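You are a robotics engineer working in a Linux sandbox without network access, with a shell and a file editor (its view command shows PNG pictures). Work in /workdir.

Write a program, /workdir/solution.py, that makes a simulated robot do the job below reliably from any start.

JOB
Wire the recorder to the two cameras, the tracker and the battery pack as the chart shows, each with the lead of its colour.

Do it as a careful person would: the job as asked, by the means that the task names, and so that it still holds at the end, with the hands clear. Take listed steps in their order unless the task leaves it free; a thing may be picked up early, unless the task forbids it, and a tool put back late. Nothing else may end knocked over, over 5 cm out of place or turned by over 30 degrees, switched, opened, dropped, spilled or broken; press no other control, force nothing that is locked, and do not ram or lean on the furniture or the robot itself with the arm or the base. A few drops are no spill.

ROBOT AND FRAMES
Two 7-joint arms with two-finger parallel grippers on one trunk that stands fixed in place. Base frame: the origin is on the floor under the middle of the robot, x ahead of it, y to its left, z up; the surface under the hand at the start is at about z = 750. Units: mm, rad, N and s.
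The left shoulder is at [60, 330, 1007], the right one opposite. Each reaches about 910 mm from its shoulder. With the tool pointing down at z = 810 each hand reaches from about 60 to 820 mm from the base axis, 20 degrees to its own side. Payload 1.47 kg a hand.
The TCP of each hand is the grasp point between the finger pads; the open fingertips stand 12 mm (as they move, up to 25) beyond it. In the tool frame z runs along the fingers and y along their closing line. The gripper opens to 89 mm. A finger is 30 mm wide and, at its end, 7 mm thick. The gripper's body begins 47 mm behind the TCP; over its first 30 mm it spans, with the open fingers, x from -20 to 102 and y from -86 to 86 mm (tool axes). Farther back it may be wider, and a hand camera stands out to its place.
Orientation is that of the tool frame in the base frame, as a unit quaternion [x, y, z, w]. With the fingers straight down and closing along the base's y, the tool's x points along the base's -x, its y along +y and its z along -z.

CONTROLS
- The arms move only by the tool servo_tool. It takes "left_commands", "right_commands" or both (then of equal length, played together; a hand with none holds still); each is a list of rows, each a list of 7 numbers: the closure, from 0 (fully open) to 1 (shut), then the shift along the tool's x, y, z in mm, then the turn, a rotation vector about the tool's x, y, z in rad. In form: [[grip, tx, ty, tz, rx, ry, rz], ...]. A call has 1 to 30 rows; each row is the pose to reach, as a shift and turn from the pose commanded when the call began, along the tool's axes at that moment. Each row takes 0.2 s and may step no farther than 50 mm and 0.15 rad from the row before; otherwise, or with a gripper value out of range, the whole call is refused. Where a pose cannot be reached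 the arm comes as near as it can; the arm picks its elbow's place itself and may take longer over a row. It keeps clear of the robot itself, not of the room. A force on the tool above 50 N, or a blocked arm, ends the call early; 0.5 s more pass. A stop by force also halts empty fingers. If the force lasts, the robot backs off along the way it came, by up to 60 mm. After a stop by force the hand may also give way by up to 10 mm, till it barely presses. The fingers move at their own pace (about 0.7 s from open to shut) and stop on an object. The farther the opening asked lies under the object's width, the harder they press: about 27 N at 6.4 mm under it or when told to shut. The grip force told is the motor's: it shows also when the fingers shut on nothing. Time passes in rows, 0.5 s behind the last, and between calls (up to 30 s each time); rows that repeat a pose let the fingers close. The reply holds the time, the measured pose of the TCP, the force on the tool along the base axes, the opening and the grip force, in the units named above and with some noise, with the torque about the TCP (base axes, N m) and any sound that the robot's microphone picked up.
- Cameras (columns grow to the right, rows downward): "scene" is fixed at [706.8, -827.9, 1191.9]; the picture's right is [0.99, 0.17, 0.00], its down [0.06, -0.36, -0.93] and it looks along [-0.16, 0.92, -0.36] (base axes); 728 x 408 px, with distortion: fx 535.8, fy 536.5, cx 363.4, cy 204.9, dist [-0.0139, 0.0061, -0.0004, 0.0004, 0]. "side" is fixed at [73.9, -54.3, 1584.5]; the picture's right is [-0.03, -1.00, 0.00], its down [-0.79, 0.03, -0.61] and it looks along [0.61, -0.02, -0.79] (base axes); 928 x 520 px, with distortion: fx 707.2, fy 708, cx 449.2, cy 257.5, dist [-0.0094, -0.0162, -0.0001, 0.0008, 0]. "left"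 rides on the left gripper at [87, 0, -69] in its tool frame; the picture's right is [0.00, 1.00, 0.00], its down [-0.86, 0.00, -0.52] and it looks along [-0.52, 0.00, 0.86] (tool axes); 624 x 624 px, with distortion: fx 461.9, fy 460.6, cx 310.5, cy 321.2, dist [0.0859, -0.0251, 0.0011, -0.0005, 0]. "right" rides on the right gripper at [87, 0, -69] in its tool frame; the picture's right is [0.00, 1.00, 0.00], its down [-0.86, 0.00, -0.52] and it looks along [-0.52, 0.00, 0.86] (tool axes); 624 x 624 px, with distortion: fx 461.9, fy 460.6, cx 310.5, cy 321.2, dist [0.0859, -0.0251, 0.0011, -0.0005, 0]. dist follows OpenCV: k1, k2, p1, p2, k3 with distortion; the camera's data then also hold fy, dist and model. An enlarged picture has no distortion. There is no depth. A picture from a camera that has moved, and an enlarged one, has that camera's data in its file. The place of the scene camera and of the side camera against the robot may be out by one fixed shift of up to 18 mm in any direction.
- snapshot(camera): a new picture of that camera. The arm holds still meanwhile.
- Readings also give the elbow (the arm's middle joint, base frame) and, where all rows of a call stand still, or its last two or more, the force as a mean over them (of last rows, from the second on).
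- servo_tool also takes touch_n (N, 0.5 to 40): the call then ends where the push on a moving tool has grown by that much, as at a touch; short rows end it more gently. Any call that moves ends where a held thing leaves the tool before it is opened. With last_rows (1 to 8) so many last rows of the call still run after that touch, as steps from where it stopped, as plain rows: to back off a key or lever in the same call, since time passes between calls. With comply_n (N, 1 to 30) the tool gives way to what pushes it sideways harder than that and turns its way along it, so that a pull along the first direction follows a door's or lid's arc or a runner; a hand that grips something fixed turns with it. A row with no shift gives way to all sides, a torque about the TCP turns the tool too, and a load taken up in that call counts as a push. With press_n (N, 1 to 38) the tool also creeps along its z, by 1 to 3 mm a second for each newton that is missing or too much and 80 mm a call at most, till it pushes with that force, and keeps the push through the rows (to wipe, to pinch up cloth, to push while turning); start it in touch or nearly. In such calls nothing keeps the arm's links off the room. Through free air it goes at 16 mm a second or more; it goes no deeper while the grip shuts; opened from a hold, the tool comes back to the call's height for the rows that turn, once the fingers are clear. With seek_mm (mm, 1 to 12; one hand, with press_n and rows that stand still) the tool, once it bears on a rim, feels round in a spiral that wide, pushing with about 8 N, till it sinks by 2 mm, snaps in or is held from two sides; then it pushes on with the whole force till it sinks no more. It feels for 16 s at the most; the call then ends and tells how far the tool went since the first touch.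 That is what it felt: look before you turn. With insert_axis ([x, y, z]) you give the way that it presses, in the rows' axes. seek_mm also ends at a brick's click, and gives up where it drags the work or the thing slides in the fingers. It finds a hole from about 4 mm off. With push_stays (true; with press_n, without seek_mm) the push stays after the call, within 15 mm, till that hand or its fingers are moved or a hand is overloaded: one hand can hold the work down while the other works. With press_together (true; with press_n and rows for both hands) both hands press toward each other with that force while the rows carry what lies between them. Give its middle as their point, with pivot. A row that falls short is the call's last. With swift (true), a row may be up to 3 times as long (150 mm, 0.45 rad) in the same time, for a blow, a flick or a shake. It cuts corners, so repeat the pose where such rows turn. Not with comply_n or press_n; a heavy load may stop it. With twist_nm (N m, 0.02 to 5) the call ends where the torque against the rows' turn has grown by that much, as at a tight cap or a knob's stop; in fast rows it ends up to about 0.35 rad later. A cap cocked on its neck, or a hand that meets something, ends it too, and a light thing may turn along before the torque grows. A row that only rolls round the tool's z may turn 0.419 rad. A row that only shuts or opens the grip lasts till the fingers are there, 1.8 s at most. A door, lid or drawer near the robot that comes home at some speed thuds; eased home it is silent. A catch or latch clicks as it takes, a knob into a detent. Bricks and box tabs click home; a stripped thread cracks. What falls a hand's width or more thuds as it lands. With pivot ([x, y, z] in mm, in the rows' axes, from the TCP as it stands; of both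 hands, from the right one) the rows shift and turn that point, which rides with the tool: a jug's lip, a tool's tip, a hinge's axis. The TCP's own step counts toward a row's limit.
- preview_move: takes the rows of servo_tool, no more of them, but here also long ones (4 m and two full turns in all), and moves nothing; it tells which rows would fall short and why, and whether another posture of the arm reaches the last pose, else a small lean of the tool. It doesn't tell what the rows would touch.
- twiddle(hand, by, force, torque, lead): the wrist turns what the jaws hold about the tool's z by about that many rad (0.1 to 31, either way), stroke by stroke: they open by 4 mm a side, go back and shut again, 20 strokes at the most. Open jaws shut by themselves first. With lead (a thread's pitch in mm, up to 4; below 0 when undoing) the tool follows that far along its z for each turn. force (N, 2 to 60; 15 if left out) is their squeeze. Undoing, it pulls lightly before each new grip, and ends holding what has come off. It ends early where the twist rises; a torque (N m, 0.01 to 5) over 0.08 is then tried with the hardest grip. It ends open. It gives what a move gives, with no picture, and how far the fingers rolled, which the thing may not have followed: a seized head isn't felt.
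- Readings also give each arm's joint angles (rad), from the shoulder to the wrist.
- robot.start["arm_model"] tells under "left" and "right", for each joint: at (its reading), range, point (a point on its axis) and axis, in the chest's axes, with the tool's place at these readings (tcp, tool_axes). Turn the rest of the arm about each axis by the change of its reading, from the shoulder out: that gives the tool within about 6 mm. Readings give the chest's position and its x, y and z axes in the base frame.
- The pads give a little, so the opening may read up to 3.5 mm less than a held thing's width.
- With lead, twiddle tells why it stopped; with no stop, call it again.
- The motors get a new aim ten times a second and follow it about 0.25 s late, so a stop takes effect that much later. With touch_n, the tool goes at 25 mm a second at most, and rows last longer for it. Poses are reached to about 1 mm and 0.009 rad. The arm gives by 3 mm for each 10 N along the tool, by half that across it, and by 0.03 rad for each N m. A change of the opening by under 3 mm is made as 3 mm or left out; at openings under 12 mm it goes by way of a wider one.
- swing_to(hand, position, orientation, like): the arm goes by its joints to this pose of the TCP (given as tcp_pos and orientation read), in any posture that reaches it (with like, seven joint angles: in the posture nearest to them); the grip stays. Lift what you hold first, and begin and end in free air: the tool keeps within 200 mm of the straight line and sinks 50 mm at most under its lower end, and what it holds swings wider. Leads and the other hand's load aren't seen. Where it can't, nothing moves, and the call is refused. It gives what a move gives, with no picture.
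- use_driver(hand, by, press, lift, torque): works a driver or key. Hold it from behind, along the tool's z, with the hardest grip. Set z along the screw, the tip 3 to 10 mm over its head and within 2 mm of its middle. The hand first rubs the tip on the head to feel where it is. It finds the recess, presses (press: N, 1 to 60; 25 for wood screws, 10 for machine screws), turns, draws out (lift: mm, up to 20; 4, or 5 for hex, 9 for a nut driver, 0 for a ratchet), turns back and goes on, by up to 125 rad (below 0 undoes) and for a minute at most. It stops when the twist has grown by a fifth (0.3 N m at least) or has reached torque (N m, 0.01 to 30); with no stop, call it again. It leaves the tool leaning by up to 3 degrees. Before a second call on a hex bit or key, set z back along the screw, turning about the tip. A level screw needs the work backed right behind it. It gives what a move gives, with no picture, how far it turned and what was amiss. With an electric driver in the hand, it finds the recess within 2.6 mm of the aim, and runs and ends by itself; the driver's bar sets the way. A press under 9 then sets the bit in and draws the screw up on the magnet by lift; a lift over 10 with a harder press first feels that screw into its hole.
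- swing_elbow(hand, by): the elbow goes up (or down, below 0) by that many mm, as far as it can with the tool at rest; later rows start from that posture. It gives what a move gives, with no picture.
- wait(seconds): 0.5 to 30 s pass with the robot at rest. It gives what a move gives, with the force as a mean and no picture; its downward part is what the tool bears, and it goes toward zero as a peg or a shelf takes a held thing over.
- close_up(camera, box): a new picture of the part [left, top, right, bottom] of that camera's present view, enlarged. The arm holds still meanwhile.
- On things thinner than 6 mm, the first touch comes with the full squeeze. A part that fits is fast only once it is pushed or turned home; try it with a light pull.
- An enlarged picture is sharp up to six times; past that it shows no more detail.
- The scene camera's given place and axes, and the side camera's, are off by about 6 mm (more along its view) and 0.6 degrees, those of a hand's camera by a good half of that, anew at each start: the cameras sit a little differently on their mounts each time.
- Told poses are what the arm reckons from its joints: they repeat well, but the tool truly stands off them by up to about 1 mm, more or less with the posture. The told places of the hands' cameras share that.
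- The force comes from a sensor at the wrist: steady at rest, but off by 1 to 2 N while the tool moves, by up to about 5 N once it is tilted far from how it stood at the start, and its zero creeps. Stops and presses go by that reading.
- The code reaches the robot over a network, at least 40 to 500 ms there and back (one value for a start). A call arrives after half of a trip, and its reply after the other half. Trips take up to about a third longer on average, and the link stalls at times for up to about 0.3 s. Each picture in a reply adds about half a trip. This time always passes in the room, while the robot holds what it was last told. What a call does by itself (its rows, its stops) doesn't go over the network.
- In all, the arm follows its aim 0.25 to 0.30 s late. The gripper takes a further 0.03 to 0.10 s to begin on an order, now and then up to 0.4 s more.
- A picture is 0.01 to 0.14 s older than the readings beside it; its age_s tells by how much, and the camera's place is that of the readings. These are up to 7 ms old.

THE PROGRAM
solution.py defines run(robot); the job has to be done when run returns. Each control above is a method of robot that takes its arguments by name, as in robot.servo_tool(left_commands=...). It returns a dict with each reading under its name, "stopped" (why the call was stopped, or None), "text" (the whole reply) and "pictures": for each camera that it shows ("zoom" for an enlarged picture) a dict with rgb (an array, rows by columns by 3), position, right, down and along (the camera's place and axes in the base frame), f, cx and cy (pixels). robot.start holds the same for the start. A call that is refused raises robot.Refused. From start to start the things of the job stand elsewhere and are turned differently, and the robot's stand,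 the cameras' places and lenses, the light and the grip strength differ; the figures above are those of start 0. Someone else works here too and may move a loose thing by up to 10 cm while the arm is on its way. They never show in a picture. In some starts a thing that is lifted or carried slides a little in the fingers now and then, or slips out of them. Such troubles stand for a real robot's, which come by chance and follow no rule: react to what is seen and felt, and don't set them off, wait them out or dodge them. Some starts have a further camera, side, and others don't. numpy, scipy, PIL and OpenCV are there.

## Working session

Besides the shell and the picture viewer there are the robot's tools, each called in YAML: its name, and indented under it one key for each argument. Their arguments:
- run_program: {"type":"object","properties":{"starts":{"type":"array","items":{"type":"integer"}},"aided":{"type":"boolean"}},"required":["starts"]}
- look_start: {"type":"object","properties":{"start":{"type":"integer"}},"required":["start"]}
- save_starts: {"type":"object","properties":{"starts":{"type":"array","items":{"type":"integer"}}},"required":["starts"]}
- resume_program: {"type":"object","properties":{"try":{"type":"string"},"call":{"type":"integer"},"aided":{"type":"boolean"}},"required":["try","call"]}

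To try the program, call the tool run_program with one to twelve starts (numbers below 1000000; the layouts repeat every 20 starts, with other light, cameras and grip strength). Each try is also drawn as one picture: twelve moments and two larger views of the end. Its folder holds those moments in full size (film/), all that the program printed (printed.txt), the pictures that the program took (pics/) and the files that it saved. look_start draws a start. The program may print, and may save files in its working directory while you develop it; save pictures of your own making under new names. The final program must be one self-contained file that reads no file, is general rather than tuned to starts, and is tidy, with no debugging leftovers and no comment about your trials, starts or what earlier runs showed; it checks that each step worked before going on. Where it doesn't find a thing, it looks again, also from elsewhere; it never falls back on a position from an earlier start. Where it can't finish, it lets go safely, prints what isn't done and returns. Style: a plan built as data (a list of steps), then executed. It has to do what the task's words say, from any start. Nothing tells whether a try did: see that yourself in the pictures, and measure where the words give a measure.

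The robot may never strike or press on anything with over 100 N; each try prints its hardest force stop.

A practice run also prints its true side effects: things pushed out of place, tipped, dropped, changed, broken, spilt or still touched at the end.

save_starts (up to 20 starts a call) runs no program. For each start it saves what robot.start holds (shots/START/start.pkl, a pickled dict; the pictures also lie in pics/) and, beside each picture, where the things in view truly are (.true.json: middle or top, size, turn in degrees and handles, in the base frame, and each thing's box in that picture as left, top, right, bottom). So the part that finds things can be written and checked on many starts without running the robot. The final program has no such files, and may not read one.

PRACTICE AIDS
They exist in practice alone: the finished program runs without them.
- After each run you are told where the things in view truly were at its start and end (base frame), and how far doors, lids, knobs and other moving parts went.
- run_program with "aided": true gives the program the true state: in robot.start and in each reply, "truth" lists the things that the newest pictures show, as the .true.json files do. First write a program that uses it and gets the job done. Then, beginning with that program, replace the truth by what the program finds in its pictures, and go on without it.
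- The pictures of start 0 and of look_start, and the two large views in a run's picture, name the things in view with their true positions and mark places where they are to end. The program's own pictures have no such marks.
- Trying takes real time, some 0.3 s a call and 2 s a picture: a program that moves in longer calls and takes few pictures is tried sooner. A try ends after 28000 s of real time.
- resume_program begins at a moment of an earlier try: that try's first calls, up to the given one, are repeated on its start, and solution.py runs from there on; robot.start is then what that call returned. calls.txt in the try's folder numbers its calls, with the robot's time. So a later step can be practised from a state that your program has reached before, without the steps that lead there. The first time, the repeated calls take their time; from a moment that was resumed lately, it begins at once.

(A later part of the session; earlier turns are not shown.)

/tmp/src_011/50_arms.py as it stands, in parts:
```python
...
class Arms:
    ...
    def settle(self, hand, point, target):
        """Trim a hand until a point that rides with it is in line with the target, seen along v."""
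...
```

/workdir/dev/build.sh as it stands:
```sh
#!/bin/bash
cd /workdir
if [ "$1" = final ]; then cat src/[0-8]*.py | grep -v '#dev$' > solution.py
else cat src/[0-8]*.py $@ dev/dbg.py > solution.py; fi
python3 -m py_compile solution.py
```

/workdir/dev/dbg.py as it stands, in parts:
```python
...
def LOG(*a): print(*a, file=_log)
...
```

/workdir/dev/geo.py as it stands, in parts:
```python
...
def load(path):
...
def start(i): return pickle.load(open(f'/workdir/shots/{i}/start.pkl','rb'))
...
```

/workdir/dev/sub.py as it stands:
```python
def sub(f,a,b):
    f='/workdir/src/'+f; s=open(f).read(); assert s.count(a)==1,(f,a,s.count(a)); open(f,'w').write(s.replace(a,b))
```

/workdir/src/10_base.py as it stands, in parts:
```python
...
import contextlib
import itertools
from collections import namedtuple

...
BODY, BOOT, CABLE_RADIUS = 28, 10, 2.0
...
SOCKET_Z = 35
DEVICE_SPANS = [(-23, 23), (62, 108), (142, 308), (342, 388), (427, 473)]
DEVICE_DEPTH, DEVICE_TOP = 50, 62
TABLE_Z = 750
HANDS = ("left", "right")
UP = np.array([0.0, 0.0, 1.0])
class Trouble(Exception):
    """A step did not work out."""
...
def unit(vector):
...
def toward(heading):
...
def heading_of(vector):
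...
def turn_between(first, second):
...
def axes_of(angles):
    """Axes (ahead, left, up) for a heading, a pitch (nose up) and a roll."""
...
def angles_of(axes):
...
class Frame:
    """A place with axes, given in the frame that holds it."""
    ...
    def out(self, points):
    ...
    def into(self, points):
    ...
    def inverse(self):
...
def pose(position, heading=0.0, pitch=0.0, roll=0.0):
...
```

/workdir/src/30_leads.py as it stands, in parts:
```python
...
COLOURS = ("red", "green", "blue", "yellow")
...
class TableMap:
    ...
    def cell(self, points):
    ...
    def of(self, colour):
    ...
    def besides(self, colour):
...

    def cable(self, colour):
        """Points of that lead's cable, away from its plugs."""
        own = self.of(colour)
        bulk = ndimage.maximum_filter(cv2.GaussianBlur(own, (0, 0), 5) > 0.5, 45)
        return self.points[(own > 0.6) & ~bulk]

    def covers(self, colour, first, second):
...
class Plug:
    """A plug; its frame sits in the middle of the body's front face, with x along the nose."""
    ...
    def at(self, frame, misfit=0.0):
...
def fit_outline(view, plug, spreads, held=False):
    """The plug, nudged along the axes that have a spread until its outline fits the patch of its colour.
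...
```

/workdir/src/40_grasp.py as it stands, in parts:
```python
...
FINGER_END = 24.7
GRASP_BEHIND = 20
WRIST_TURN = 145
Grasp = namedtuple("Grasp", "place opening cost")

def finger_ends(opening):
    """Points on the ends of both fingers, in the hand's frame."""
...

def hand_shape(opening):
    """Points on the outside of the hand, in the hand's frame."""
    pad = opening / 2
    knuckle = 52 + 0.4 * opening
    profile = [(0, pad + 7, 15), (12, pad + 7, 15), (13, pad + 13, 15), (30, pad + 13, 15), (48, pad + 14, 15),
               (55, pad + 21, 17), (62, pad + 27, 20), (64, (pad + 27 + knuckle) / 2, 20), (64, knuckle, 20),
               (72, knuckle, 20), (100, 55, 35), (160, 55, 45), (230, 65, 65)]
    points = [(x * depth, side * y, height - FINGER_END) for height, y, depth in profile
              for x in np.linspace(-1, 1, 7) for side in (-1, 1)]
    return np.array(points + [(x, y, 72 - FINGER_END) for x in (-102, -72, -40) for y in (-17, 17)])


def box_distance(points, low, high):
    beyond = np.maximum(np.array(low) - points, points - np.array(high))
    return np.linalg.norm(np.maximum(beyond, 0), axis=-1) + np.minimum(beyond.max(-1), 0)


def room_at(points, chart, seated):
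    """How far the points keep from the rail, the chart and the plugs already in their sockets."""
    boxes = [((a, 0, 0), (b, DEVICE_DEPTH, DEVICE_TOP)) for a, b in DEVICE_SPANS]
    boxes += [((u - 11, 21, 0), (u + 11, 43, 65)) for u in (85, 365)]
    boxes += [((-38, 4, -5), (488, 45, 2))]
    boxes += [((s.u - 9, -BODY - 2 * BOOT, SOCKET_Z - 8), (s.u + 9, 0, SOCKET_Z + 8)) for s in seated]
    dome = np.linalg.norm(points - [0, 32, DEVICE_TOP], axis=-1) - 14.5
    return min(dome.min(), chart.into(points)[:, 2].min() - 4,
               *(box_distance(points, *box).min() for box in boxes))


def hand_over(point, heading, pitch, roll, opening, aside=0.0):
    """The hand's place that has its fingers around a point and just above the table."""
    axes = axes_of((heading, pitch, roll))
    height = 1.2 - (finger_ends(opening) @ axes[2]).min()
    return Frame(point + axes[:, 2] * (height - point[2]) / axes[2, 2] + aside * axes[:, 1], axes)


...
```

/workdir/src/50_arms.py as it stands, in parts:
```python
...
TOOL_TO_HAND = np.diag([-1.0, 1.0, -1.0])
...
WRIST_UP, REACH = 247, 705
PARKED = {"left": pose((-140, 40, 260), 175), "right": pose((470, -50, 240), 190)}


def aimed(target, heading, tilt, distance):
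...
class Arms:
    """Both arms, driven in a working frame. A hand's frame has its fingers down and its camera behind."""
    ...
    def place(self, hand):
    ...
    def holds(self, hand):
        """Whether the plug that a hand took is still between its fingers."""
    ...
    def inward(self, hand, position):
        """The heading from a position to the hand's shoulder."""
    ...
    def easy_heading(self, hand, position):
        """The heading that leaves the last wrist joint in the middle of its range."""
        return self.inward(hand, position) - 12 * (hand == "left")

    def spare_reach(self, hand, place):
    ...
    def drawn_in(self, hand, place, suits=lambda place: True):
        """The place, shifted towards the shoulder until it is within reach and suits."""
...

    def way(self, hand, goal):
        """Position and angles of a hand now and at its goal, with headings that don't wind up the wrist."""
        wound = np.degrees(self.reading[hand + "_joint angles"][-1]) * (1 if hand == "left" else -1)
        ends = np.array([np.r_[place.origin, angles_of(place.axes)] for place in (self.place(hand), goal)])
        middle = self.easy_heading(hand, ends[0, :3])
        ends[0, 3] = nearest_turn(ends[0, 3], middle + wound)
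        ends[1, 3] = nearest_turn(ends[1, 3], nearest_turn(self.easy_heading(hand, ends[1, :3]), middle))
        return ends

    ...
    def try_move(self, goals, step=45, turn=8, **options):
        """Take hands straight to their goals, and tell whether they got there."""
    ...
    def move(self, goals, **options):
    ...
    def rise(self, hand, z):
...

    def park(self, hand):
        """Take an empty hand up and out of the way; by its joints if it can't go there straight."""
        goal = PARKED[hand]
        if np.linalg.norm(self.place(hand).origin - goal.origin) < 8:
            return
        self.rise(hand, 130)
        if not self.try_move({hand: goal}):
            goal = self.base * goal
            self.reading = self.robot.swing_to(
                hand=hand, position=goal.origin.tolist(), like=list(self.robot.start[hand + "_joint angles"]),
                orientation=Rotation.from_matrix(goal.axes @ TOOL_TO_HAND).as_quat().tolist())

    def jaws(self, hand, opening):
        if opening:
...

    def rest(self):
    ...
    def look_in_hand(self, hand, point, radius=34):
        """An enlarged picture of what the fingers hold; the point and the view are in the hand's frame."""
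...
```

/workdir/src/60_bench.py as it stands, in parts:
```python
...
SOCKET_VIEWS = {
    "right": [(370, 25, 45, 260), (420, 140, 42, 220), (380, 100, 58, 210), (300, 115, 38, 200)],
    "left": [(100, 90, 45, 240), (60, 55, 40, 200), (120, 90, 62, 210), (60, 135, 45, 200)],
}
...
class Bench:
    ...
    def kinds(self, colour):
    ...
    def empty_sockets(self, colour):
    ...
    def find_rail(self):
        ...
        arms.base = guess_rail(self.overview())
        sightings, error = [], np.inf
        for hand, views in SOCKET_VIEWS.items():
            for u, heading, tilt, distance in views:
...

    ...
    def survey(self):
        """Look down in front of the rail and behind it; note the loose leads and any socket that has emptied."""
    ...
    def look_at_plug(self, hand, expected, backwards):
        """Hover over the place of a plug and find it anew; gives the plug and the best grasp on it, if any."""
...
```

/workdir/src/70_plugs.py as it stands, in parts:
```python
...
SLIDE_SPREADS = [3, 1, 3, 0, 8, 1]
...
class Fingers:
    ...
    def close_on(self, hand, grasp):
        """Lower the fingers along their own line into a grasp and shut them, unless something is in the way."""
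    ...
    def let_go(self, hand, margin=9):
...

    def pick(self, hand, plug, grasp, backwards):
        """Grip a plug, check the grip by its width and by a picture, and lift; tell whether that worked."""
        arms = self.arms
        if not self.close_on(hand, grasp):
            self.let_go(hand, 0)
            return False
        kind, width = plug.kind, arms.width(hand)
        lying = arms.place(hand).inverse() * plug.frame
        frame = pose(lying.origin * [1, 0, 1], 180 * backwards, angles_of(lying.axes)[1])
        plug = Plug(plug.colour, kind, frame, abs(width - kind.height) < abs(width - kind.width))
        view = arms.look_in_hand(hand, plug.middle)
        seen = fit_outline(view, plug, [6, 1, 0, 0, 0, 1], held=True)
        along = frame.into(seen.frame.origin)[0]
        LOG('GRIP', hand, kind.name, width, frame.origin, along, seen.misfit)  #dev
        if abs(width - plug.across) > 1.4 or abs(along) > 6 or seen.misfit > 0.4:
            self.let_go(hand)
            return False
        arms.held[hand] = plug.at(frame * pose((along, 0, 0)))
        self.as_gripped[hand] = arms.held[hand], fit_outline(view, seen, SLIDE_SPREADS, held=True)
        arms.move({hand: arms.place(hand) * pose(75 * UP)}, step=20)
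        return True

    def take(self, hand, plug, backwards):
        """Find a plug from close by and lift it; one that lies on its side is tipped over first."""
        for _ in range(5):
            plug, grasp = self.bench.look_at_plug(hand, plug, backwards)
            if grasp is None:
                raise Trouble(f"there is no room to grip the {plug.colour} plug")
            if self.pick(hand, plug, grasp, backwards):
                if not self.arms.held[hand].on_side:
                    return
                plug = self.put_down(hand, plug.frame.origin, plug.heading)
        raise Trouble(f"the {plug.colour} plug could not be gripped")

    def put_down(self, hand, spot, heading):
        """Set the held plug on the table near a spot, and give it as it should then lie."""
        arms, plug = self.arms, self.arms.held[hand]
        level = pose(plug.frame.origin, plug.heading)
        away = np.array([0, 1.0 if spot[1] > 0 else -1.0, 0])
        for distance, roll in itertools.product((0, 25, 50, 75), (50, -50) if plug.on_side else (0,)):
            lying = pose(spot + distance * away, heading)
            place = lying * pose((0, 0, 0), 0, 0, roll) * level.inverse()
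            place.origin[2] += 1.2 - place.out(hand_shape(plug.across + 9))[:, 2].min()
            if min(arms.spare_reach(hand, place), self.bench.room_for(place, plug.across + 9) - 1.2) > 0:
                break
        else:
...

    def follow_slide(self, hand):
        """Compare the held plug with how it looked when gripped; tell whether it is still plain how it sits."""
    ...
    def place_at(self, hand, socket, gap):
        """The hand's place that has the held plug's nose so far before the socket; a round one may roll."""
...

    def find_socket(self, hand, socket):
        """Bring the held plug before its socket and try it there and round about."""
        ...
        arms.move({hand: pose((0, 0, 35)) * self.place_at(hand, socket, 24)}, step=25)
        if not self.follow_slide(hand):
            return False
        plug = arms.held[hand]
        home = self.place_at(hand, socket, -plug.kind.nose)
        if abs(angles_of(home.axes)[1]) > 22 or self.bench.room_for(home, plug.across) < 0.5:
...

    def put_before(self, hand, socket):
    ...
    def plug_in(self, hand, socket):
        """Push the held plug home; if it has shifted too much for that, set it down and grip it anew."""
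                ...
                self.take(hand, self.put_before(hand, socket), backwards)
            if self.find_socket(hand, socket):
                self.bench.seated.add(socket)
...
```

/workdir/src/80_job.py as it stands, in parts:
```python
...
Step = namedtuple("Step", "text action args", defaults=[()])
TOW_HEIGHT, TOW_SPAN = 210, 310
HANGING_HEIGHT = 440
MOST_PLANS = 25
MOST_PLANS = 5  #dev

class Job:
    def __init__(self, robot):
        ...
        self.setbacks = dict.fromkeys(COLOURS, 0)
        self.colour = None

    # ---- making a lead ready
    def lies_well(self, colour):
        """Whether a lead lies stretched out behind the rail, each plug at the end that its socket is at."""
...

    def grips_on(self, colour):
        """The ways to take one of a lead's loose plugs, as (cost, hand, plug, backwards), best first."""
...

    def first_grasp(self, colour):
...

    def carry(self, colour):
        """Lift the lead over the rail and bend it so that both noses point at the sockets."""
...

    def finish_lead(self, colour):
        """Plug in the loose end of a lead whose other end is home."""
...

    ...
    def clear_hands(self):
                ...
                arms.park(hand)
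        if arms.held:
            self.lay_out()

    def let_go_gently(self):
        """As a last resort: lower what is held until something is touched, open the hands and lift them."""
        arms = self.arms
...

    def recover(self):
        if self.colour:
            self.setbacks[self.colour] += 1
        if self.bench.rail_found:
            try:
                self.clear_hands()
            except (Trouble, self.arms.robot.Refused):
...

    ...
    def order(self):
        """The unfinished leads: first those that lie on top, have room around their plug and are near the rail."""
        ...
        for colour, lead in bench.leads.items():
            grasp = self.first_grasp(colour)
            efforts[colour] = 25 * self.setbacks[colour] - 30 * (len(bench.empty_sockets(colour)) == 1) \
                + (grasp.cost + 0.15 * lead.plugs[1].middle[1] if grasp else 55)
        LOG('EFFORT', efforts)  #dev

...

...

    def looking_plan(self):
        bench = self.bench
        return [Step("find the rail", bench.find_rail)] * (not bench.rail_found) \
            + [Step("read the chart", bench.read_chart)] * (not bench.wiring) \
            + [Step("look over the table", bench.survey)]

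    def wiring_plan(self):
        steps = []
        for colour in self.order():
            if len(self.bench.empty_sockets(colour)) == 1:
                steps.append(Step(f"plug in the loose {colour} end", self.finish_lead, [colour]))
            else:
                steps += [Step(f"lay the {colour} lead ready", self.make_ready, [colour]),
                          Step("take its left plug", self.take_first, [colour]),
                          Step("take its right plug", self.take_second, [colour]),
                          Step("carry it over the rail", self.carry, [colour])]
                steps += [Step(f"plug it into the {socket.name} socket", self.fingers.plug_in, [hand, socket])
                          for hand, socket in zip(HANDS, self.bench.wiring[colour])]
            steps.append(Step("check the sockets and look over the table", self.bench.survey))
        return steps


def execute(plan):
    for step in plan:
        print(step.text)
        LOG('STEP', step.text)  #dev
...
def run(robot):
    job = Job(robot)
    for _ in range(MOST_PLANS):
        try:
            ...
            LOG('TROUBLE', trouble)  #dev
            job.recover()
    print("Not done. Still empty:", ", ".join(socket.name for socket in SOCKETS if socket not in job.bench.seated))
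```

```bash
cd /workdir; python3 - <<'E'
import pickle,numpy as np
np.set_printoptions(precision=2,suppress=True,linewidth=200)
for s in range(0,20,2):
    st=pickle.load(open(f'shots/{s}/start.pkl','rb'))
    print(s,*[np.array(st[h+k]) for h in ('left','right') for k in ('_tcp_pos','_joint angles')], st['chest position'])
E
cat > dev/x_probe.py <<'E'

REST = {"left": [-1.43, 0.87, 2.33, 2.37, -0.59, 1.48, 0.3], "right": [0.13, 0.63, -0.2, 1.13, 0.12, 1.42, 0.5]}
def run(robot):
    np.set_printoptions(precision=2,suppress=True,linewidth=200)
    arms = Arms(robot); arms.base = pose((399.3, 24.2, 750), -45)
    def show(hand, what=''):
        print(what, arms.place(hand).origin.round(), np.array(arms.reading[hand + '_joint angles']), arms.base.into(arms.reading[hand + '_elbow']).round(), 'SHORT' * ('short' in arms.reading['text']))
    def swing(hand):
        goal = arms.base * PARKED[hand]
        try:
            arms.reading = robot.swing_to(hand=hand, position=goal.origin.tolist(), like=REST[hand], orientation=Rotation.from_matrix(goal.axes @ TOOL_TO_HAND).as_quat().tolist())
        except robot.Refused as e: print('refused', e)
        show(hand, 'swing %.0f' % arms.reading['time_s'])
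    swing('right'); swing('left')
    for hand, tours in dict(right=[[pose((229,163,101),197), pose((220,135,220),197), pose((275,-70,220),180), pose((240,-70,160),270), pose((165,-30,100),270)],
                                   [pose((370,110,101),180), pose((375,-70,220),180), pose((340,-70,160),270), pose((525,-60,120),270), pose((450,-20,100),270,0,-12)],
                                   [pose((50,130,440),180,0,-20), pose((340,120,210),180)]],
                            left=[[pose((140,240,101),175), pose((-60,60,210),200), pose((65,-70,220),180), pose((100,-70,160),90), pose((285,-40,100),90,0,-18)],
                                  [pose((-30,100,101),190), pose((-90,40,210),200), pose((-35,-70,220),180), pose((0,-70,160),90), pose((0,-30,100),90)],
                                  [pose((20,130,440),180), pose((270,130,440),177,-40,-8), pose((-80,130,210),180)]]).items():
        for tour in tours:
            for p in tour: arms.try_move({hand: p}); show(hand)
            arms.try_move({hand: PARKED[hand]}); show(hand, 'park'); swing(hand)
E
cat src/10_base.py src/50_arms.py dev/x_probe.py > solution.py
```

```text
0 [ 424.1  185.4 1019.3] [ 1.14 -0.38 -0.66  2.18 -0.24  1.27 -2.55] [ 444.1 -232.5 1088.4] [ 1.54 -0.6  -0.94  1.95 -0.48  1.57 -2.45] [-0.1, 0.1, 1006.9]
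2 [ 445.   128.2 1029.9] [ 0.81 -0.16 -0.3   2.02 -0.05  1.27 -2.62] [ 406.4 -221.2 1034.3] [ 1.49 -0.72 -0.88  2.2  -0.53  1.47 -2.33] [-0.1, -0.0, 1006.9]
4 [ 376.7  107.6 1074.2] [ 0.8  -0.32 -0.16  2.05 -0.05  1.4  -2.48] [ 433.5 -162.6 1020.8] [ 1.62 -0.49 -1.    2.11 -0.42  1.33 -2.35] [0.0, -0.1, 1007.2]
6 [ 372.   121.6 1105.1] [ 0.82 -0.35 -0.18  1.99 -0.06  1.5  -2.49] [ 405.8 -222.5 1048.5] [ 1.49 -0.72 -0.86  2.16 -0.52  1.51 -2.33] [-0.2, -0.0, 1006.9]
8 [ 439.6  145.3 1060.5] [ 1.13 -0.24 -0.6   1.98 -0.14  1.36 -2.57] [ 361.8 -149.4 1101.8] [ 1.09 -0.47 -0.41  2.06 -0.18  1.52 -2.42] [0.2, -0.2, 1006.8]
10 [ 422.5  188.6 1020.9] [ 1.13 -0.39 -0.65  2.19 -0.24  1.28 -2.55] [ 400.5 -231.3 1049.9] [ 1.46 -0.75 -0.84  2.18 -0.53  1.53 -2.34] [0.1, 0.1, 1006.9]
12 [ 369.4  128.9 1120.7] [ 0.83 -0.36 -0.2   1.95 -0.07  1.54 -2.5 ] [ 422.  -190.7 1060.3] [ 1.57 -0.6  -0.91  2.06 -0.46  1.49 -2.35] [-0.1, -0.0, 1007.2]
14 [ 440.7  141.1 1050.6] [ 0.95 -0.21 -0.44  2.   -0.09  1.33 -2.61] [ 344.9 -185.9 1109.3] [ 1.12 -0.61 -0.45  2.11 -0.25  1.59 -2.4 ] [-0.1, 0.0, 1007.0]
16 [ 434.7  158.5 1046.7] [ 1.59 -0.45 -0.96  2.04 -0.37  1.39 -2.39] [ 416.2 -202.4 1042.3] [ 1.53 -0.65 -0.9   2.14 -0.5   1.46 -2.34] [0.0, 0.1, 1007.0]
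18 [ 375.4  111.7 1105.9] [ 0.98 -0.33 -0.3   1.96 -0.1   1.5  -2.44] [ 405.3 -223.3 1032.8] [ 1.48 -0.73 -0.88  2.21 -0.54  1.47 -2.33] [0.0, 0.1, 1007.1]
```

run_program:
  starts: [8]
  aided: true

```text
start 8: the program ran to its end; ended at 92 s after 39 calls; force stops 0; side effects: none; picture: runs/016_start8/film.png
truly, at the start (base frame, mm): yellow lead middle [691.0, 74.0, 753.0]; yellow plug middle [827.0, -62.0, 757.0], turned -130.0 degrees; yellow plug middle [570.0, 225.0, 757.0], turned 35.0 degrees; red lead middle [660.0, -100.0, 752.0]; red plug middle [544.0, 52.0, 755.0], turned 37.0 degrees; red plug middle [775.0, -250.0, 755.0], turned -143.0 degrees; blue lead middle [775.0, -28.0, 752.0]; blue plug middle [883.0, -185.0, 755.0], turned -145.0 degrees; blue plug middle [668.0, 129.0, 755.0], turned 35.0 degrees; green lead middle [650.0, 10.0, 752.0]; green plug middle [522.0, 151.0, 756.0], turned 42.0 degrees; green plug middle [779.0, -131.0, 756.0], turned -138.0 degrees
truly, at the end (base frame, mm): yellow lead middle [691.0, 74.0, 753.0]; yellow plug middle [827.0, -62.0, 757.0], turned -130.0 degrees; yellow plug middle [570.0, 225.0, 757.0], turned 35.0 degrees; red lead middle [660.0, -100.0, 752.0]; red plug middle [544.0, 52.0, 755.0], turned 37.0 degrees; red plug middle [775.0, -250.0, 755.0], turned -143.0 degrees; blue lead middle [775.0, -28.0, 752.0]; blue plug middle [883.0, -185.0, 755.0], turned -145.0 degrees; blue plug middle [668.0, 129.0, 755.0], turned 35.0 degrees; green lead middle [650.0, 10.0, 752.0]; green plug middle [522.0, 151.0, 756.0], turned 42.0 degrees; green plug middle [779.0, -131.0, 756.0], turned -138.0 degrees; shipping label middle [877.0, -340.0, 825.0], turned -45.0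 degrees; camera box middle [785.0, -439.0, 771.0], turned -41.0 degrees; label feeder middle [895.0, -321.0, 787.0], turned -45.0 degrees; return carton left bottom flap middle [905.0, -594.0, 759.0], turned to 0.0 degrees (shut 90.0, open 0.0)
truly, parts that move: return carton left bottom flap turns from 90 (shut) to 0 (open) degrees: 0 at the start, 0 to 0 on the way, 0 at the end; return carton left wall turns from 90 (shut) to 0 (open) degrees: 2 at the start, 2 to 2 on the way, 2 at the end
 [ 138. -247.  373.] 
 [375. -70. 220.] [ 0.33  0.3  -0.29  1.67  0.1   1.19  0.79] [  84. -377.  522.] 
 [340. -70. 160.] [ 0.2   0.27 -0.08  1.87  0.02  1.01 -0.68] [  86. -386.  525.] 
 [524. -60. 121.] [-0.02  0.8  -0.11  1.16  0.09  1.18 -0.91] [ 192. -324.  424.] 
 [451. -21. 100.] [-0.01  0.87 -0.03  1.07  0.17  1.35 -0.86] [ 195. -310.  406.] 
park [470. -49. 239.] [ 0.18  0.62 -0.32  1.13  0.19  1.41  0.5 ] [ 145. -326.  465.] 
swing 43 [470. -50. 240.] [ 0.12  0.61 -0.22  1.14  0.13  1.4   0.53] [ 150. -333.  468.] 
 [ 50. 130. 440.] [0.69 0.31 0.02 1.12 0.02 1.37 1.5 ] [  22. -352.  520.] 
 [340. 120. 212.] [ 0.3   1.06 -0.07  0.44  0.06  1.64  1.07] [ 143. -243.  355.] 
park [470. -49. 238.] [ 0.04  0.61 -0.09  1.13  0.05  1.4   0.56] [ 158. -339.  467.] 
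swing 53 [470. -49. 240.] [ 0.1   0.62 -0.2   1.13  0.12  1.41  0.53] [ 151. -333.  466.] 
 [140. 241. 100.] [-0.25  1.05  1.08  1.25 -0.9   1.33 -0.09] [-280.  182.  381.] 
 [-60.  58. 209.] [-1.22  0.6   1.99  2.25 -0.59  1.23  0.63] [-475.  130.  511.] 
 [ 66. -70. 221.] [-0.23  0.53  1.34  1.78 -0.53  1.28  0.46] [-329.   84.  504.] 
 [100. -70. 160.] [-0.14  0.89  1.4   1.71 -0.9   1.34 -0.93] [-275.  132.  435.] 
 [285. -41. 100.] [ 0.24  1.18  1.12  1.14 -1.17  1.09 -1.08] [-192.   82.  346.] 
park [-142.   41.  257.] [-1.42  0.9   2.33  2.38 -0.61  1.49  0.32] [-549.  165.  468.] 
swing 69 [-140.   40.  260.] [-1.42  0.89  2.33  2.37 -0.61  1.49  0.31] [-547.  164.  469.] 
 [-31.  99. 100.] [-0.87  0.58  1.45  2.26 -0.73  0.96  0.43] [-419.  147.  498.] 
 [-91.  41. 210.] [-1.36  0.67  2.15  2.36 -0.59  1.24  0.68] [-505.  134.  504.] 
 [-34. -71. 221.] [-0.92  0.45  1.96  2.17 -0.44  1.19  0.47] [-423.   92.  529.] 
 [ -0. -70. 159.] [-0.53  0.74  1.63  2.12 -0.8   1.22 -0.89] [-356.  151.  476.] 
 [  0. -30. 100.] [-0.55  0.8   1.49  2.19 -0.92  1.11 -0.91] [-355.  171.  459.] 
park [-140.   40.  260.] [-1.5   0.84  2.37  2.38 -0.56  1.44  0.26] [-556.  145.  480.] 
swing 82 [-140.   40.  260.] [-1.41  0.89  2.32  2.36 -0.6   1.5   0.31] [-546.  165.  469.] 
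 [ 20. 129. 441.] [-0.43  0.48  1.41  1.12 -0.5   1.9   0.  ] [-358.   91.  513.] 
 [270. 130. 440.] [-0.04  0.74  1.19  1.01 -0.88  1.06  0.12] [-277.   99.  460.] 
 [-80. 128. 210.] [-1.34  0.69  1.97  2.24 -0.66  1.28  0.17] [-505.  147.  496.] 
park [-140.   41.  259.] [-1.46  0.86  2.34  2.37 -0.58  1.47  0.28] [-551.  153.  476.] 
swing 92 [-140.   40.  260.] [-1.44  0.87  2.33  2.37 -0.58  1.48  0.29] [-548.  157.  474.]
```

```bash
cd /workdir; head -12 runs/016_start8/printed.txt; grep -c SHORT runs/016_start8/printed.txt
```

```text
swing 4 [470. -50. 240.] [ 0.11  0.62 -0.22  1.13  0.13  1.41  0.52] [ 151. -332.  467.] 
swing 9 [-141.   40.  260.] [-1.42  0.9   2.33  2.37 -0.61  1.49  0.31] [-547.  165.  468.] 
 [231. 164. 101.] [ 0.51  0.93 -0.1   0.99  0.08  1.22  0.92] [  87. -236.  391.] 
 [219. 136. 218.] [ 0.52  0.73 -0.1   1.    0.07  1.42  0.93] [  77. -266.  441.] 
 [275. -71. 221.] [ 0.43  0.09 -0.22  1.93  0.03  1.13  0.99] [  47. -422.  544.] 
 [240. -70. 160.] [ 0.39  0.1  -0.11  2.1   0.01  0.95 -0.51] [  46. -419.  544.] 
 [165. -30. 101.] [ 0.48  0.2  -0.03  2.15  0.    0.79 -0.33] [  45. -386.  533.] 
park [470. -50. 239.] [ 0.21  0.63 -0.37  1.13  0.22  1.41  0.48] [ 142. -323.  465.] 
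swing 26 [470. -49. 240.] [ 0.14  0.62 -0.25  1.13  0.15  1.41  0.51] [ 148. -330.  467.] 
 [372. 109. 101.] [ 0.34  0.99 -0.21  0.88  0.18  1.28  0.96] [ 138. -247.  373.] 
 [375. -70. 220.] [ 0.33  0.3  -0.29  1.67  0.1   1.19  0.79] [  84. -377.  522.] 
 [340. -70. 160.] [ 0.2   0.27 -0.08  1.87  0.02  1.01 -0.68] [  86. -386.  525.] 
0
```

```bash
cd /workdir; cp -r src /tmp/src_013; python3 - <<'E'
exec(open('/workdir/dev/sub.py').read())
sub('10_base.py','''DEVICE_SPANS = [(-23, 23), (62, 108), (142, 308), (342, 388), (427, 473)]
DEVICE_DEPTH, DEVICE_TOP = 50, 62''','''DEVICE_SPANS = [(-23.5, 23.5), (61.5, 108.5), (141, 309), (341.5, 388.5), (426.5, 473.5)]
DEVICE_DEPTH, DEVICE_TOP = 50, 63.5''')

# ---- arms
sub('50_arms.py','''PARKED = {"left": pose((-140, 40, 260), 175), "right": pose((470, -50, 240), 190)}
''','''PARKED = {"left": pose((-140, 40, 260), 175), "right": pose((470, -50, 240), 190)}
POSTURES = {"left": [-1.43, 0.87, 2.33, 2.37, -0.59, 1.48, 0.3], "right": [0.13, 0.63, -0.2, 1.13, 0.12, 1.42, 0.5]}
''')
sub('50_arms.py','- 12 * (hand == "left")','- 28 * (hand == "left")')
s=open('src/50_arms.py').read(); a=s.index('    def park(self'); b=s.index('    def jaws(')
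s=s[:a]+'''    def settle(self, hand):
        """Swing a hand to its parking place, in a posture that keeps the shoulder clear of its stops."""
        if abs(np.subtract(self.reading[hand + "_joint angles"], POSTURES[hand])).max() > 0.3:
            goal = self.base * PARKED[hand]
            with contextlib.suppress(self.robot.Refused):
                self.reading = self.robot.swing_to(
                    hand=hand, position=goal.origin.tolist(), like=POSTURES[hand],
                    orientation=Rotation.from_matrix(goal.axes @ TOOL_TO_HAND).as_quat().tolist())

    def park(self, hand):
        """Take an empty hand up and out of the way."""
        if np.linalg.norm(self.place(hand).origin - PARKED[hand].origin) > 8:
            self.rise(hand, 130)
            self.try_move({hand: PARKED[hand]})
        self.settle(hand)

'''+s[b:]
open('src/50_arms.py','w').write(s)
sub('60_bench.py','''        sightings, error = [], np.inf
''','''        for hand in SOCKET_VIEWS:
            arms.settle(hand)
        sightings, error = [], np.inf
''')

# ---- grasps
s=open('src/40_grasp.py').read(); a=s.index('def hand_shape'); b=s.index('def box_distance')
s=s[:a]+'''@functools.lru_cache(None)
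def hand_shape(opening):
    """Points on the outside of the hand, in the hand's frame: finger tips, fingers, links, knuckles and body."""
    pad = opening / 2
    knuckle = 52 + 0.4 * opening
    outlines = [(height, 15.5, pad + 7) for height in (0, 3.5)]
    outlines += [(height, 16, pad + 13.5) for height in range(7, 70, 4)]
    outlines += [(height, 11, pad + height - 26) for height in range(42, 57, 2)]
    outlines += [(57, 11, y) for y in np.linspace(pad + 31, knuckle, 8)] + [(64, 11, knuckle)]
    outlines += [(70, 20, y) for y in np.linspace(0, knuckle, 8)] + [(100, 35, 55), (160, 45, 55), (230, 65, 65)]
    points = [(x * depth, side * y, height - FINGER_END) for height, depth, y in outlines
              for x in np.linspace(-1, 1, 7) for side in (-1, 1)]
    return np.array(points + [(x, y, 72 - FINGER_END) for x in (-102, -72, -40) for y in (-17, 17)])


'''+s[b:]
a=s.index('def hand_over')
s=s[:a]+'''def hand_over(point, angles, opening, aside, height):
    """The hand's place that has its fingers around a point, and so high above the table."""
    axes = axes_of(angles)
    z = height - (finger_ends(opening) @ axes[2]).min()
    return Frame(point + axes[:, 2] * (z - point[2]) / axes[2, 2] + aside * axes[:, 1], axes)


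class GraspChooser:
    """Tries leans and openings for a grasp, against the reach, the fixed things and the other leads."""

    def __init__(self, arms, table, chart, seated):
        self.arms, self.table, self.chart, self.seated = arms, table, chart, seated
        self.clutter = {colour: table.besides(colour) for colour in COLOURS}

    def best(self, hand, colour, point, heading, leans, gaps):
        if turn_between(heading, self.arms.easy_heading(hand, point)) > WRIST_TURN:
            return None
        grasps = []
        for (pitch, roll), (opening, aside, height) in itertools.product(leans, gaps):
            place = hand_over(point, (heading, pitch, roll), opening, aside, height)
            if self.arms.spare_reach(hand, place) < 0:
                continue
            room = room_at(place.out(hand_shape(opening)), self.chart, self.seated)
            if room < LEAST_ROOM:
                continue
            swept = place.out(np.concatenate([finger_ends(w) for w in (opening + 3, opening - 4, 4)]))
            touched = np.count_nonzero(self.clutter[colour][self.table.cell(swept)] > 0.5)
            cost = abs(roll) + 0.6 * abs(pitch) + 2 * abs(aside) + height + 3 * max(0.0, 4 - room) - 0.3 * opening
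            grasps.append(Grasp(place, opening, cost + (25 + touched) * (touched > 1)))
        return min(grasps, key=lambda grasp: grasp.cost, default=None)

    def for_plug(self, hand, plug, backwards):
        """A grasp on a plug's body; backwards, the camera stands over the nose instead of the cable."""
        leans = [(pitch, roll) for pitch in (0, -8, 8, -16, 16) for roll in (0, -4, 4, -8, 8, -12, 12)]
        gaps = [(plug.across + more, aside, HOVER) for more, aside in ((11, 0), (6, 0), (7, -2), (7, 2))]
        return self.best(hand, plug.colour, plug.frame.out([-GRASP_BEHIND, 0, 0]),
                         plug.heading + 180 * backwards, leans, gaps)

    def pinch_at(self, hand, colour, lead, point, heading):
        """A pinch across whatever part of a lead lies at a point; on a plug the fingers may stay higher."""
        if turn_between(heading, self.arms.easy_heading(hand, point)) > 90:
            heading += 180
        frame = pose(point, heading)
        x, y, _ = frame.into(lead).T
        low, high = np.percentile(y[(abs(x) < 16) & (abs(y) < 20)], (0, 100))
        heights = (HOVER, 4.5) if np.count_nonzero((abs(x) < 4) & (abs(y) < 20)) > 80 else (HOVER,)
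        gaps = [(round(high - low + more), 0, height) for more in (8, 13) for height in heights]
        return self.best(hand, colour, frame.out([0, (low + high) / 2, 0]), heading, [(0, 0), (0, -4), (0, 4)], gaps)

    def for_dragging(self, hand, colour, near, tried):
        """A pinch on a lead, as close to a point as there is room for; the gaps between the devices give room."""
        lead = self.table.lead(colour)
        spots = []
        for point in lead[np.argsort(np.linalg.norm(lead - near, axis=1))][:1600:24]:
            around = lead[np.linalg.norm(lead - point, axis=1) < 22]
            if len(around) > 100:
                spots.append((point, heading_of(np.linalg.svd(around - around.mean(0), False)[2][0])))
        for (_, first), (second, _) in zip(DEVICE_SPANS, DEVICE_SPANS[1:]):
            middle = (first + second) / 2
            spots += [(np.r_[middle, point[1:]], 180) for point in lead[abs(lead[:, 0] - middle) < 0.7][1::5]]
        grasps = []
        for point, heading in spots:
            grasp = self.pinch_at(hand, colour, lead, point, heading)
            if grasp:
                repeats = sum(np.linalg.norm((point - spot)[:2]) < 15 for spot in tried)
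                grasps.append(grasp._replace(cost=grasp.cost + 0.2 * np.linalg.norm(point - near) + 25 * repeats))
        return min(grasps, key=lambda grasp: grasp.cost, default=None)
'''
s=s.replace('''GRASP_BEHIND = 20
''','''GRASP_BEHIND = 20
HOVER, LEAST_ROOM = 1.2, 1.2
''').replace("(u + 11, 43, 65))","(u + 11, 43, 67.5))").replace("(488, 45, 2))","(488, 45, 3))").replace("axis=-1) - 14.5","axis=-1) - 14")
open('src/40_grasp.py','w').write(s)
sub('10_base.py','import itertools\n','import functools\nimport itertools\n')
sub('30_leads.py','''    def cable(self, colour):
        """Points of that lead's cable, away from its plugs."""
        own = self.of(colour)
        bulk = ndimage.maximum_filter(cv2.GaussianBlur(own, (0, 0), 5) > 0.5, 45)
        return self.points[(own > 0.6) & ~bulk]
''','''    def lead(self, colour):
        """The points that show a lead, without stray specks of its colour."""
        labels, _ = ndimage.label(self.of(colour) > 0.5, np.ones((3, 3)))
        return self.points[(labels > 0) & (np.bincount(labels.ravel())[labels] > 40)]
''')

# ---- plugs
s=open('src/70_plugs.py').read(); a=s.index('    def pick('); b=s.index('    def put_down(')
s=s[:a]+'''    def pick(self, hand, plug, grasp, backwards):
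        """Grip a plug and lift it, if the fingers close to its width."""
        arms = self.arms
        if not self.close_on(hand, grasp):
            self.let_go(hand, 0)
            return False
        kind, width = plug.kind, arms.width(hand)
        lying = arms.place(hand).inverse() * plug.frame
        frame = pose(lying.origin * [1, 0, 1], 180 * backwards, angles_of(lying.axes)[1])
        plug = Plug(plug.colour, kind, frame, abs(width - kind.height) < abs(width - kind.width))
        if abs(width - plug.across) > 1.4:
            self.let_go(hand)
            return False
        arms.held[hand] = plug
        arms.move({hand: arms.place(hand) * pose(75 * UP)}, step=20)
        return True

    def sits_well(self, hand):
        """Whether a picture shows the lifted plug where it should be; later pictures are compared with this one."""
        plug = self.arms.held[hand]
        view = self.arms.look_in_hand(hand, plug.middle)
        seen = fit_outline(view, plug, [6, 1, 0, 0, 0, 1], held=True)
        self.as_gripped[hand] = plug, fit_outline(view, seen, SLIDE_SPREADS, held=True)
        along = plug.frame.into(seen.frame.origin)[0]
        LOG('GRIP', hand, plug.kind.name, self.arms.width(hand), plug.frame.origin, round(along, 1), round(seen.misfit, 2), self.as_gripped[hand][1].tip - plug.tip, angles_of(self.as_gripped[hand][1].frame.axes), round(self.as_gripped[hand][1].misfit, 2))  #dev
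        return abs(along) < 3.5 and seen.misfit < 0.35

    def take(self, hand, plug, backwards):
        """Find a plug from close by and lift it; one that is on its side or sits badly is set down and taken anew."""
        for attempt in range(5):
            plug, grasp = self.bench.look_at_plug(hand, plug, backwards)
            if grasp is None:
                raise Trouble(f"there is no room to grip the {plug.colour} plug")
            if self.pick(hand, plug, grasp, backwards):
                if not self.arms.held[hand].on_side and (self.sits_well(hand) or attempt > 1):
                    return
                plug = self.put_down(hand, plug.frame.origin, plug.heading)
        raise Trouble(f"the {plug.colour} plug could not be gripped")

'''+s[b:]
s=s.replace("place.origin[2] += 1.2 - ","place.origin[2] += HOVER - ").replace("plug.across + 9) - 1.2) > 0","plug.across + 9) - LEAST_ROOM) > 0")
s=s.replace('''        if not self.follow_slide(hand):
            return False
        plug = arms.held[hand]
''','''        if not self.follow_slide(hand) and fussy:
            return False
        plug = arms.held[hand]
''').replace("def find_socket(self, hand, socket):","def find_socket(self, hand, socket, fussy):").replace("if self.find_socket(hand, socket):","if self.find_socket(hand, socket, fussy=not attempt):")
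open('src/70_plugs.py','w').write(s)

# ---- job
s=open('src/80_job.py').read(); a=s.index('    def grips_on('); b=s.index('    def carry(')
s=s[:a]+'''    def ways_to_take(self, colour):
        """The ways to take one of a lead's loose plugs; best is the left plug of a lead that lies well."""
        bench, chooser = self.bench, self.bench.chooser()
        empty, plugs, ways = bench.empty_sockets(colour), bench.leads[colour].plugs, []
        for plug, socket, hand in itertools.product(plugs, empty, HANDS):
            own_end = socket is bench.wiring[colour][HANDS.index(hand)]
            if plug.kind is socket.kind and (own_end or hand == "right" and len(empty) == 1):
                grasp = chooser.for_plug(hand, plug, hand == "right")
                awkward = not (hand == "left" and plug is plugs[0] and self.lies_well(colour))
                ways += [Way(awkward, grasp.cost, hand, plug)] if grasp else []
        return sorted(ways, key=lambda way: way[:2])

    def drag_clear(self, colour):
        """Pinch a lead near a plug that can't be gripped, or near an end that can't be seen, and draw it clear."""
        arms, bench = self.arms, self.bench
        lead, plugs = bench.table.lead(colour), bench.leads[colour].plugs
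        if not len(lead):
            raise Trouble(f"the {colour} lead is nowhere to be seen")
        home = [(s.u, 0, 0) for s in bench.wiring[colour] if s in bench.seated] + [(225, 0, 0)]
        end = plugs[0].middle if plugs else lead[np.linalg.norm(lead - home[0], axis=1).argmax()]
        grasps = {hand: bench.chooser().for_dragging(hand, colour, end, self.pinched) for hand in HANDS}
        hand = min(HANDS, key=lambda hand: grasps[hand].cost + 5 * (hand == "right") if grasps[hand] else np.inf)
        if grasps[hand] is None:
            raise Trouble(f"there is no room to pinch the {colour} lead")
        place = grasps[hand].place
        self.pinched.append(place.origin)
        arms.move({hand: place * pose(110 * UP)})
        if self.fingers.close_on(hand, grasps[hand]) and arms.width(hand) > 0.3:
            low, high = ((20, 125), (330, 150)) if end[1] > 0 else ((40, -90), (400, -80))
            way = np.r_[np.clip(end[:2], low, high) - end[:2], 0] + [0, 1, 0]
            way = unit(way) * np.clip(np.linalg.norm(way), 40, 90)
            if 0 < place.origin[1] < 110:
                way = np.array([0, max(way[1], 115 - place.origin[1]), 0])
            for by in (15 * UP, way + 15 * UP, way + 3 * UP):
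                arms.move({hand: pose(by) * place}, step=10)
        self.fingers.let_go(hand, 10)
        arms.park(hand)

    def make_ready(self, colour):
        """See to it that there is room to take a loose plug of a lead, if possible in the best way."""
        self.colour = colour
        for attempt in range(5):
            ways = self.ways_to_take(colour)
            if ways and not (ways[0].awkward and self.lies_well(colour) and attempt < 3):
                return
            self.drag_clear(colour)
            self.bench.survey()
        raise Trouble(f"the {colour} lead could not be laid clear")

    # ---- taking a lead to its sockets

    def take_first(self, colour):
        way = self.ways_to_take(colour)[0]
        self.fingers.take(way.hand, way.plug, way.hand == "right")
        self.far_plug = None if way.awkward else self.bench.leads[colour].plugs[1]

    def clutter(self, colour):
        return cv2.GaussianBlur(self.bench.table.besides(colour), (0, 0), 14)

    def clear_lane(self, colour):
        """How far behind the rail's front the other leads are least in the way."""
        clutter = self.clutter(colour)
        return min(range(115, 175, 5), key=lambda v: 0.0003 * v + sum(
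            clutter[self.bench.table.cell(np.array([u, v]))] for u in (-10, 20, 50, 270, 300, 330)))

    def let_hang(self, hand, colour):
        """Lift a lead till it hangs free, and lower its other plug behind the rail; gives that plug."""
        arms, lane = self.arms, self.clear_lane(colour)
        u, outward, kind = (250, 0, 1) if hand == "left" else (90, 180, 0)
        arms.rise(hand, 130)
        arms.move({hand: arms.leaning(hand, (*arms.place(hand).origin[:2], HANGING_HEIGHT))}, step=20)
        for z in (HANGING_HEIGHT, LANDING_HEIGHT):
            arms.move({hand: arms.leaning(hand, (u, lane, z))}, step=15)
        return Plug(colour, self.bench.kinds(colour)[kind], pose((u, lane, 0), outward) * pose((70, 0, 0)))

    def tow_goal(self, colour, far, holder, taker):
        """A clear spot in the free hand's reach that the far plug can be drawn to, and the way there."""
        arms, clutter = self.arms, self.clutter(colour)
        options = []
        for veer, length in itertools.product(range(-20, 35, 5), range(20, 320, 10)):
            heading = 180 + veer if holder == "left" else -veer
            spot = far * [1, 1, 0] + length * toward(heading)
            hand = spot + TOW_SPAN * toward(heading) + TOW_HEIGHT * UP
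            short = max(0, 10 - arms.spare_reach(taker, pose(spot + 30 * UP))) \\
                + max(0, -arms.spare_reach(holder, pose(hand)))
            options.append((600 * clutter[self.bench.table.cell(spot)] + short + 2 * max(0, 112 - spot[1])
                            + 0.5 * max(0, -50 - hand[0]) + 0.3 * max(0, 40 - hand[1]) + 0.02 * length
                            + 0.1 * abs(veer), heading, length))
        _, heading, length = min(options)
        return far + length * toward(heading), heading

    def take_second(self, colour):
        """With the hand that holds the lead, draw its far plug to a clear spot; there the other hand takes it."""
        arms, self.colour = self.arms, colour
        holder, taker = HANDS if "left" in arms.held else HANDS[::-1]
        plug = self.far_plug or self.let_hang(holder, colour)
        for _ in range(3):
            spot, heading = self.tow_goal(colour, plug.middle, holder, taker)
            LOG('TOW', plug.middle, spot, heading)  #dev
            for point in (plug.middle, spot):
                position = (point + TOW_SPAN * toward(heading)) * [1, 1, 0] + TOW_HEIGHT * UP
                place = pose(position, heading + 180 * (holder == "right"))
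                arms.move({holder: arms.drawn_in(holder, place)}, step=20)
            drawn = plug.at(pose(spot, heading + 180) * pose((BODY / 2, 0, 0)))
            plug, grasp = self.bench.look_at_plug(taker, drawn, taker == "right")
            if grasp and grasp.cost < 15:
                break
            arms.rise(taker, 200)
        self.fingers.take(taker, plug, taker == "right")

'''+s[b:]
a=s.index('    def finish_lead('); b=s.index('    def let_go_gently(')
s=s[:a]+'''    def plug_in_last(self, colour):
        """Plug in the held end of a lead whose other end is home."""
        arms = self.arms
        (hand,), (socket,) = arms.held, self.bench.empty_sockets(colour)
        arms.rise(hand, 130)
        arms.move({hand: pose((0, 0, 75)) * self.fingers.place_at(hand, socket, 28)}, step=25)
        self.fingers.plug_in(hand, socket)

    # ---- after trouble

    def lay_down(self, colour):
        """Lay what the hands hold where it can be taken again: before its socket, or stretched behind the rail."""
        arms, empty = self.arms, self.bench.empty_sockets(colour)
        hands = list(arms.held)
        for hand in hands:
            arms.rise(hand, 110 if len(empty) == 1 else 200)
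        if len(empty) == 1:
            self.fingers.put_before(hands[0], empty[0])
        else:
            lane = self.clear_lane(colour)
            ends = {"left": (np.array([-20, lane, 0]), 180), "right": (np.array([335, lane, 0]), 0)}
            arms.move({hand: arms.leaning(hand, ends[hand][0] + 200 * UP) for hand in hands}, step=25)
            for hand in hands:
                self.fingers.put_down(hand, *ends[hand])
        for hand in hands:
            arms.park(hand)

    def clear_hands(self):
        """Park the empty hands. One end of a loose lead may stay in hand to go on from; the rest is laid down."""
        arms, colour = self.arms, self.colour
        arms.rest()
        for hand in HANDS:
            if not arms.holds(hand):
                if arms.closure[hand] == 1:
                    self.fingers.let_go(hand)
                arms.park(hand)
        if arms.held and (len(arms.held) == len(self.bench.empty_sockets(colour)) or self.setbacks[colour] % 3 == 0):
            self.lay_down(colour)

'''+s[b:]
s=s.replace('''    def recover(self):
''','''    def recover(self):
        self.far_plug = None
''')
s=s.replace('''        self.colour = None
''','''        self.colour, self.far_plug, self.pinched = None, None, []
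''')
s=s.replace('''TOW_HEIGHT, TOW_SPAN = 210, 310
HANGING_HEIGHT = 440
''','''Way = namedtuple("Way", "awkward cost hand plug")
TOW_HEIGHT, TOW_SPAN = 210, 310
HANGING_HEIGHT, LANDING_HEIGHT = 440, 350
''')
s=s.replace('''            grasp = self.first_grasp(colour)
            efforts[colour] = 25 * self.setbacks[colour] - 30 * (len(bench.empty_sockets(colour)) == 1) \\
                + (grasp.cost + 0.15 * lead.plugs[1].middle[1] if grasp else 55)
''','''            easy = [way for way in self.ways_to_take(colour) if not way.awkward]
            efforts[colour] = 25 * self.setbacks[colour] - 30 * (len(bench.empty_sockets(colour)) == 1) \\
                + (easy[0].cost + 0.15 * lead.plugs[1].middle[1] if easy else 55)
''')
a=s.index('    def looking_plan('); b=s.index('def execute(')
s=s[:a]+'''    def looking_plan(self):
        bench = self.bench
        return [Step("find the rail", bench.find_rail)] * (not bench.rail_found) \\
            + [Step("read the chart", bench.read_chart)] * (not bench.wiring) \\
            + [Step("look over the table", bench.survey)] * (not self.arms.held)

    def lead_plan(self, colour, in_hand):
        steps = [] if in_hand else [Step(f"lay the {colour} lead ready", self.make_ready, [colour]),
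                                    Step("take one of its plugs", self.take_first, [colour])]
        if len(self.bench.empty_sockets(colour)) == 1:
            steps.append(Step("plug it into its socket", self.plug_in_last, [colour]))
        else:
            steps += [Step("take its other plug", self.take_second, [colour]),
                      Step("carry it over the rail", self.carry, [colour])]
            steps += [Step(f"plug it into the {socket.name} socket", self.fingers.plug_in, [hand, socket])
                      for hand, socket in zip(HANDS, self.bench.wiring[colour])]
        return steps + [Step("check the sockets and look over the table", self.bench.survey)]

    def wiring_plan(self):
        in_hand = [plug.colour for plug in self.arms.held.values()]
        colours = in_hand + [colour for colour in self.order() if colour not in in_hand]
        return [step for colour in colours for step in self.lead_plan(colour, colour in in_hand)]


'''+s[b:]
s=s.replace('''    print("Not done. Still empty:"''','''    job.let_go_gently()
    print("Not done. Still empty:"''')
open('src/80_job.py','w').write(s)
sub('50_arms.py','''    def way(self, hand, goal):''','''    def leaning(self, hand, position):
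        """The hand at a position, square to the rail, and leaning to its shoulder as far as its reach needs."""
        axis = toward(self.inward(hand, np.array(position)) + 90)
        for lean in range(0, 55, 5):
            place = Frame(position, Rotation.from_rotvec(lean * axis, degrees=True).as_matrix() @ axes_of((180, 0, 0)))
            if self.spare_reach(hand, place) > 10:
                break
        return place

    def way(self, hand, goal):''')
E
dev/build.sh && python3 dev/lint.py; cat dev/t7.py | head -50
```

```text
undefined set()
unused ['last'] ['_']
unknown members set()
long [1420, 1423, 1438, 1439, 1440, 1445]
exec(open('/workdir/dev/t6.py').read().split("if __name__")[0])
def ends(view, plug):
    return view.project(np.array([plug.frame.origin, plug.frame.out([-BODY,0,0])]))[:,1]/view.scale_at(plug.middle)
def sil(view, plug):
    b=view.project(plug.frame.out(plug_parts(plug)[0]))[:,1]; return np.array([b.min(),b.max()])/10
for run in ('runs/011_start3','runs/011_start8'):
    for k,(hand,colour,kind,fr,v) in enumerate(cases(run)):
        v.darkest=int(sys.argv[1]); v.colours=None
        if k%2==0:
            p0=Plug(colour,kind,fr); flat=fit_outline(v,p0,[6,1,0,0,0,1],True)
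            ref=fit_outline(v,flat,[1.5,1,1.5,0,4,1],True); d=fr.inverse()*flat.frame; e=flat.frame.inverse()*ref.frame
            print(hand[0],colour[:3],kind.name[:5].ljust(5),'flat',d.origin,round(flat.misfit,2),'ref',e.origin,round(angles_of(e.axes)[1],1),round(ref.misfit,2),end=' | '); v0=v
        else:
            now=fit_outline(v,flat,[1.5,1,1.5,0,4,1],True); e=ref.frame.inverse()*now.frame
            print(e.origin,round(angles_of(e.axes)[1],1),round(now.misfit,2),(sil(v,now)-sil(v,ref)))
```

```bash
cd /workdir; python3 - <<'E'
exec(open('/workdir/dev/sub.py').read())
sub('80_job.py','def clear_hands(self):','def clear_hands(self, going_on):')
sub('80_job.py','''        if arms.held and (len(arms.held) == len(self.bench.empty_sockets(colour)) or self.setbacks[colour] % 3 == 0):
            self.lay_down(colour)
''','''        if arms.held:
            other_end_loose = len(arms.held) < len(self.bench.empty_sockets(colour))
            if not (going_on and other_end_loose and self.setbacks[colour] % 3):
                self.lay_down(colour)
''')
sub('80_job.py','def recover(self):','def recover(self, going_on):')
sub('80_job.py','self.clear_hands()','self.clear_hands(going_on)')
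sub('80_job.py','''    job.let_go_gently()
    print("Not''','''    print("Not''')
sub('80_job.py','for _ in range(MOST_PLANS):','for plans_left in reversed(range(MOST_PLANS)):')
sub('80_job.py','job.recover()','job.recover(going_on=plans_left > 0)')
sub('80_job.py','MOST_PLANS = 5  #dev','MOST_PLANS = 4  #dev')
E
dev/build.sh && python3 dev/lint.py
```

```text
undefined set()
unused ['last'] ['_']
unknown members set()
long [1421, 1424, 1439, 1440, 1441, 1446]
```

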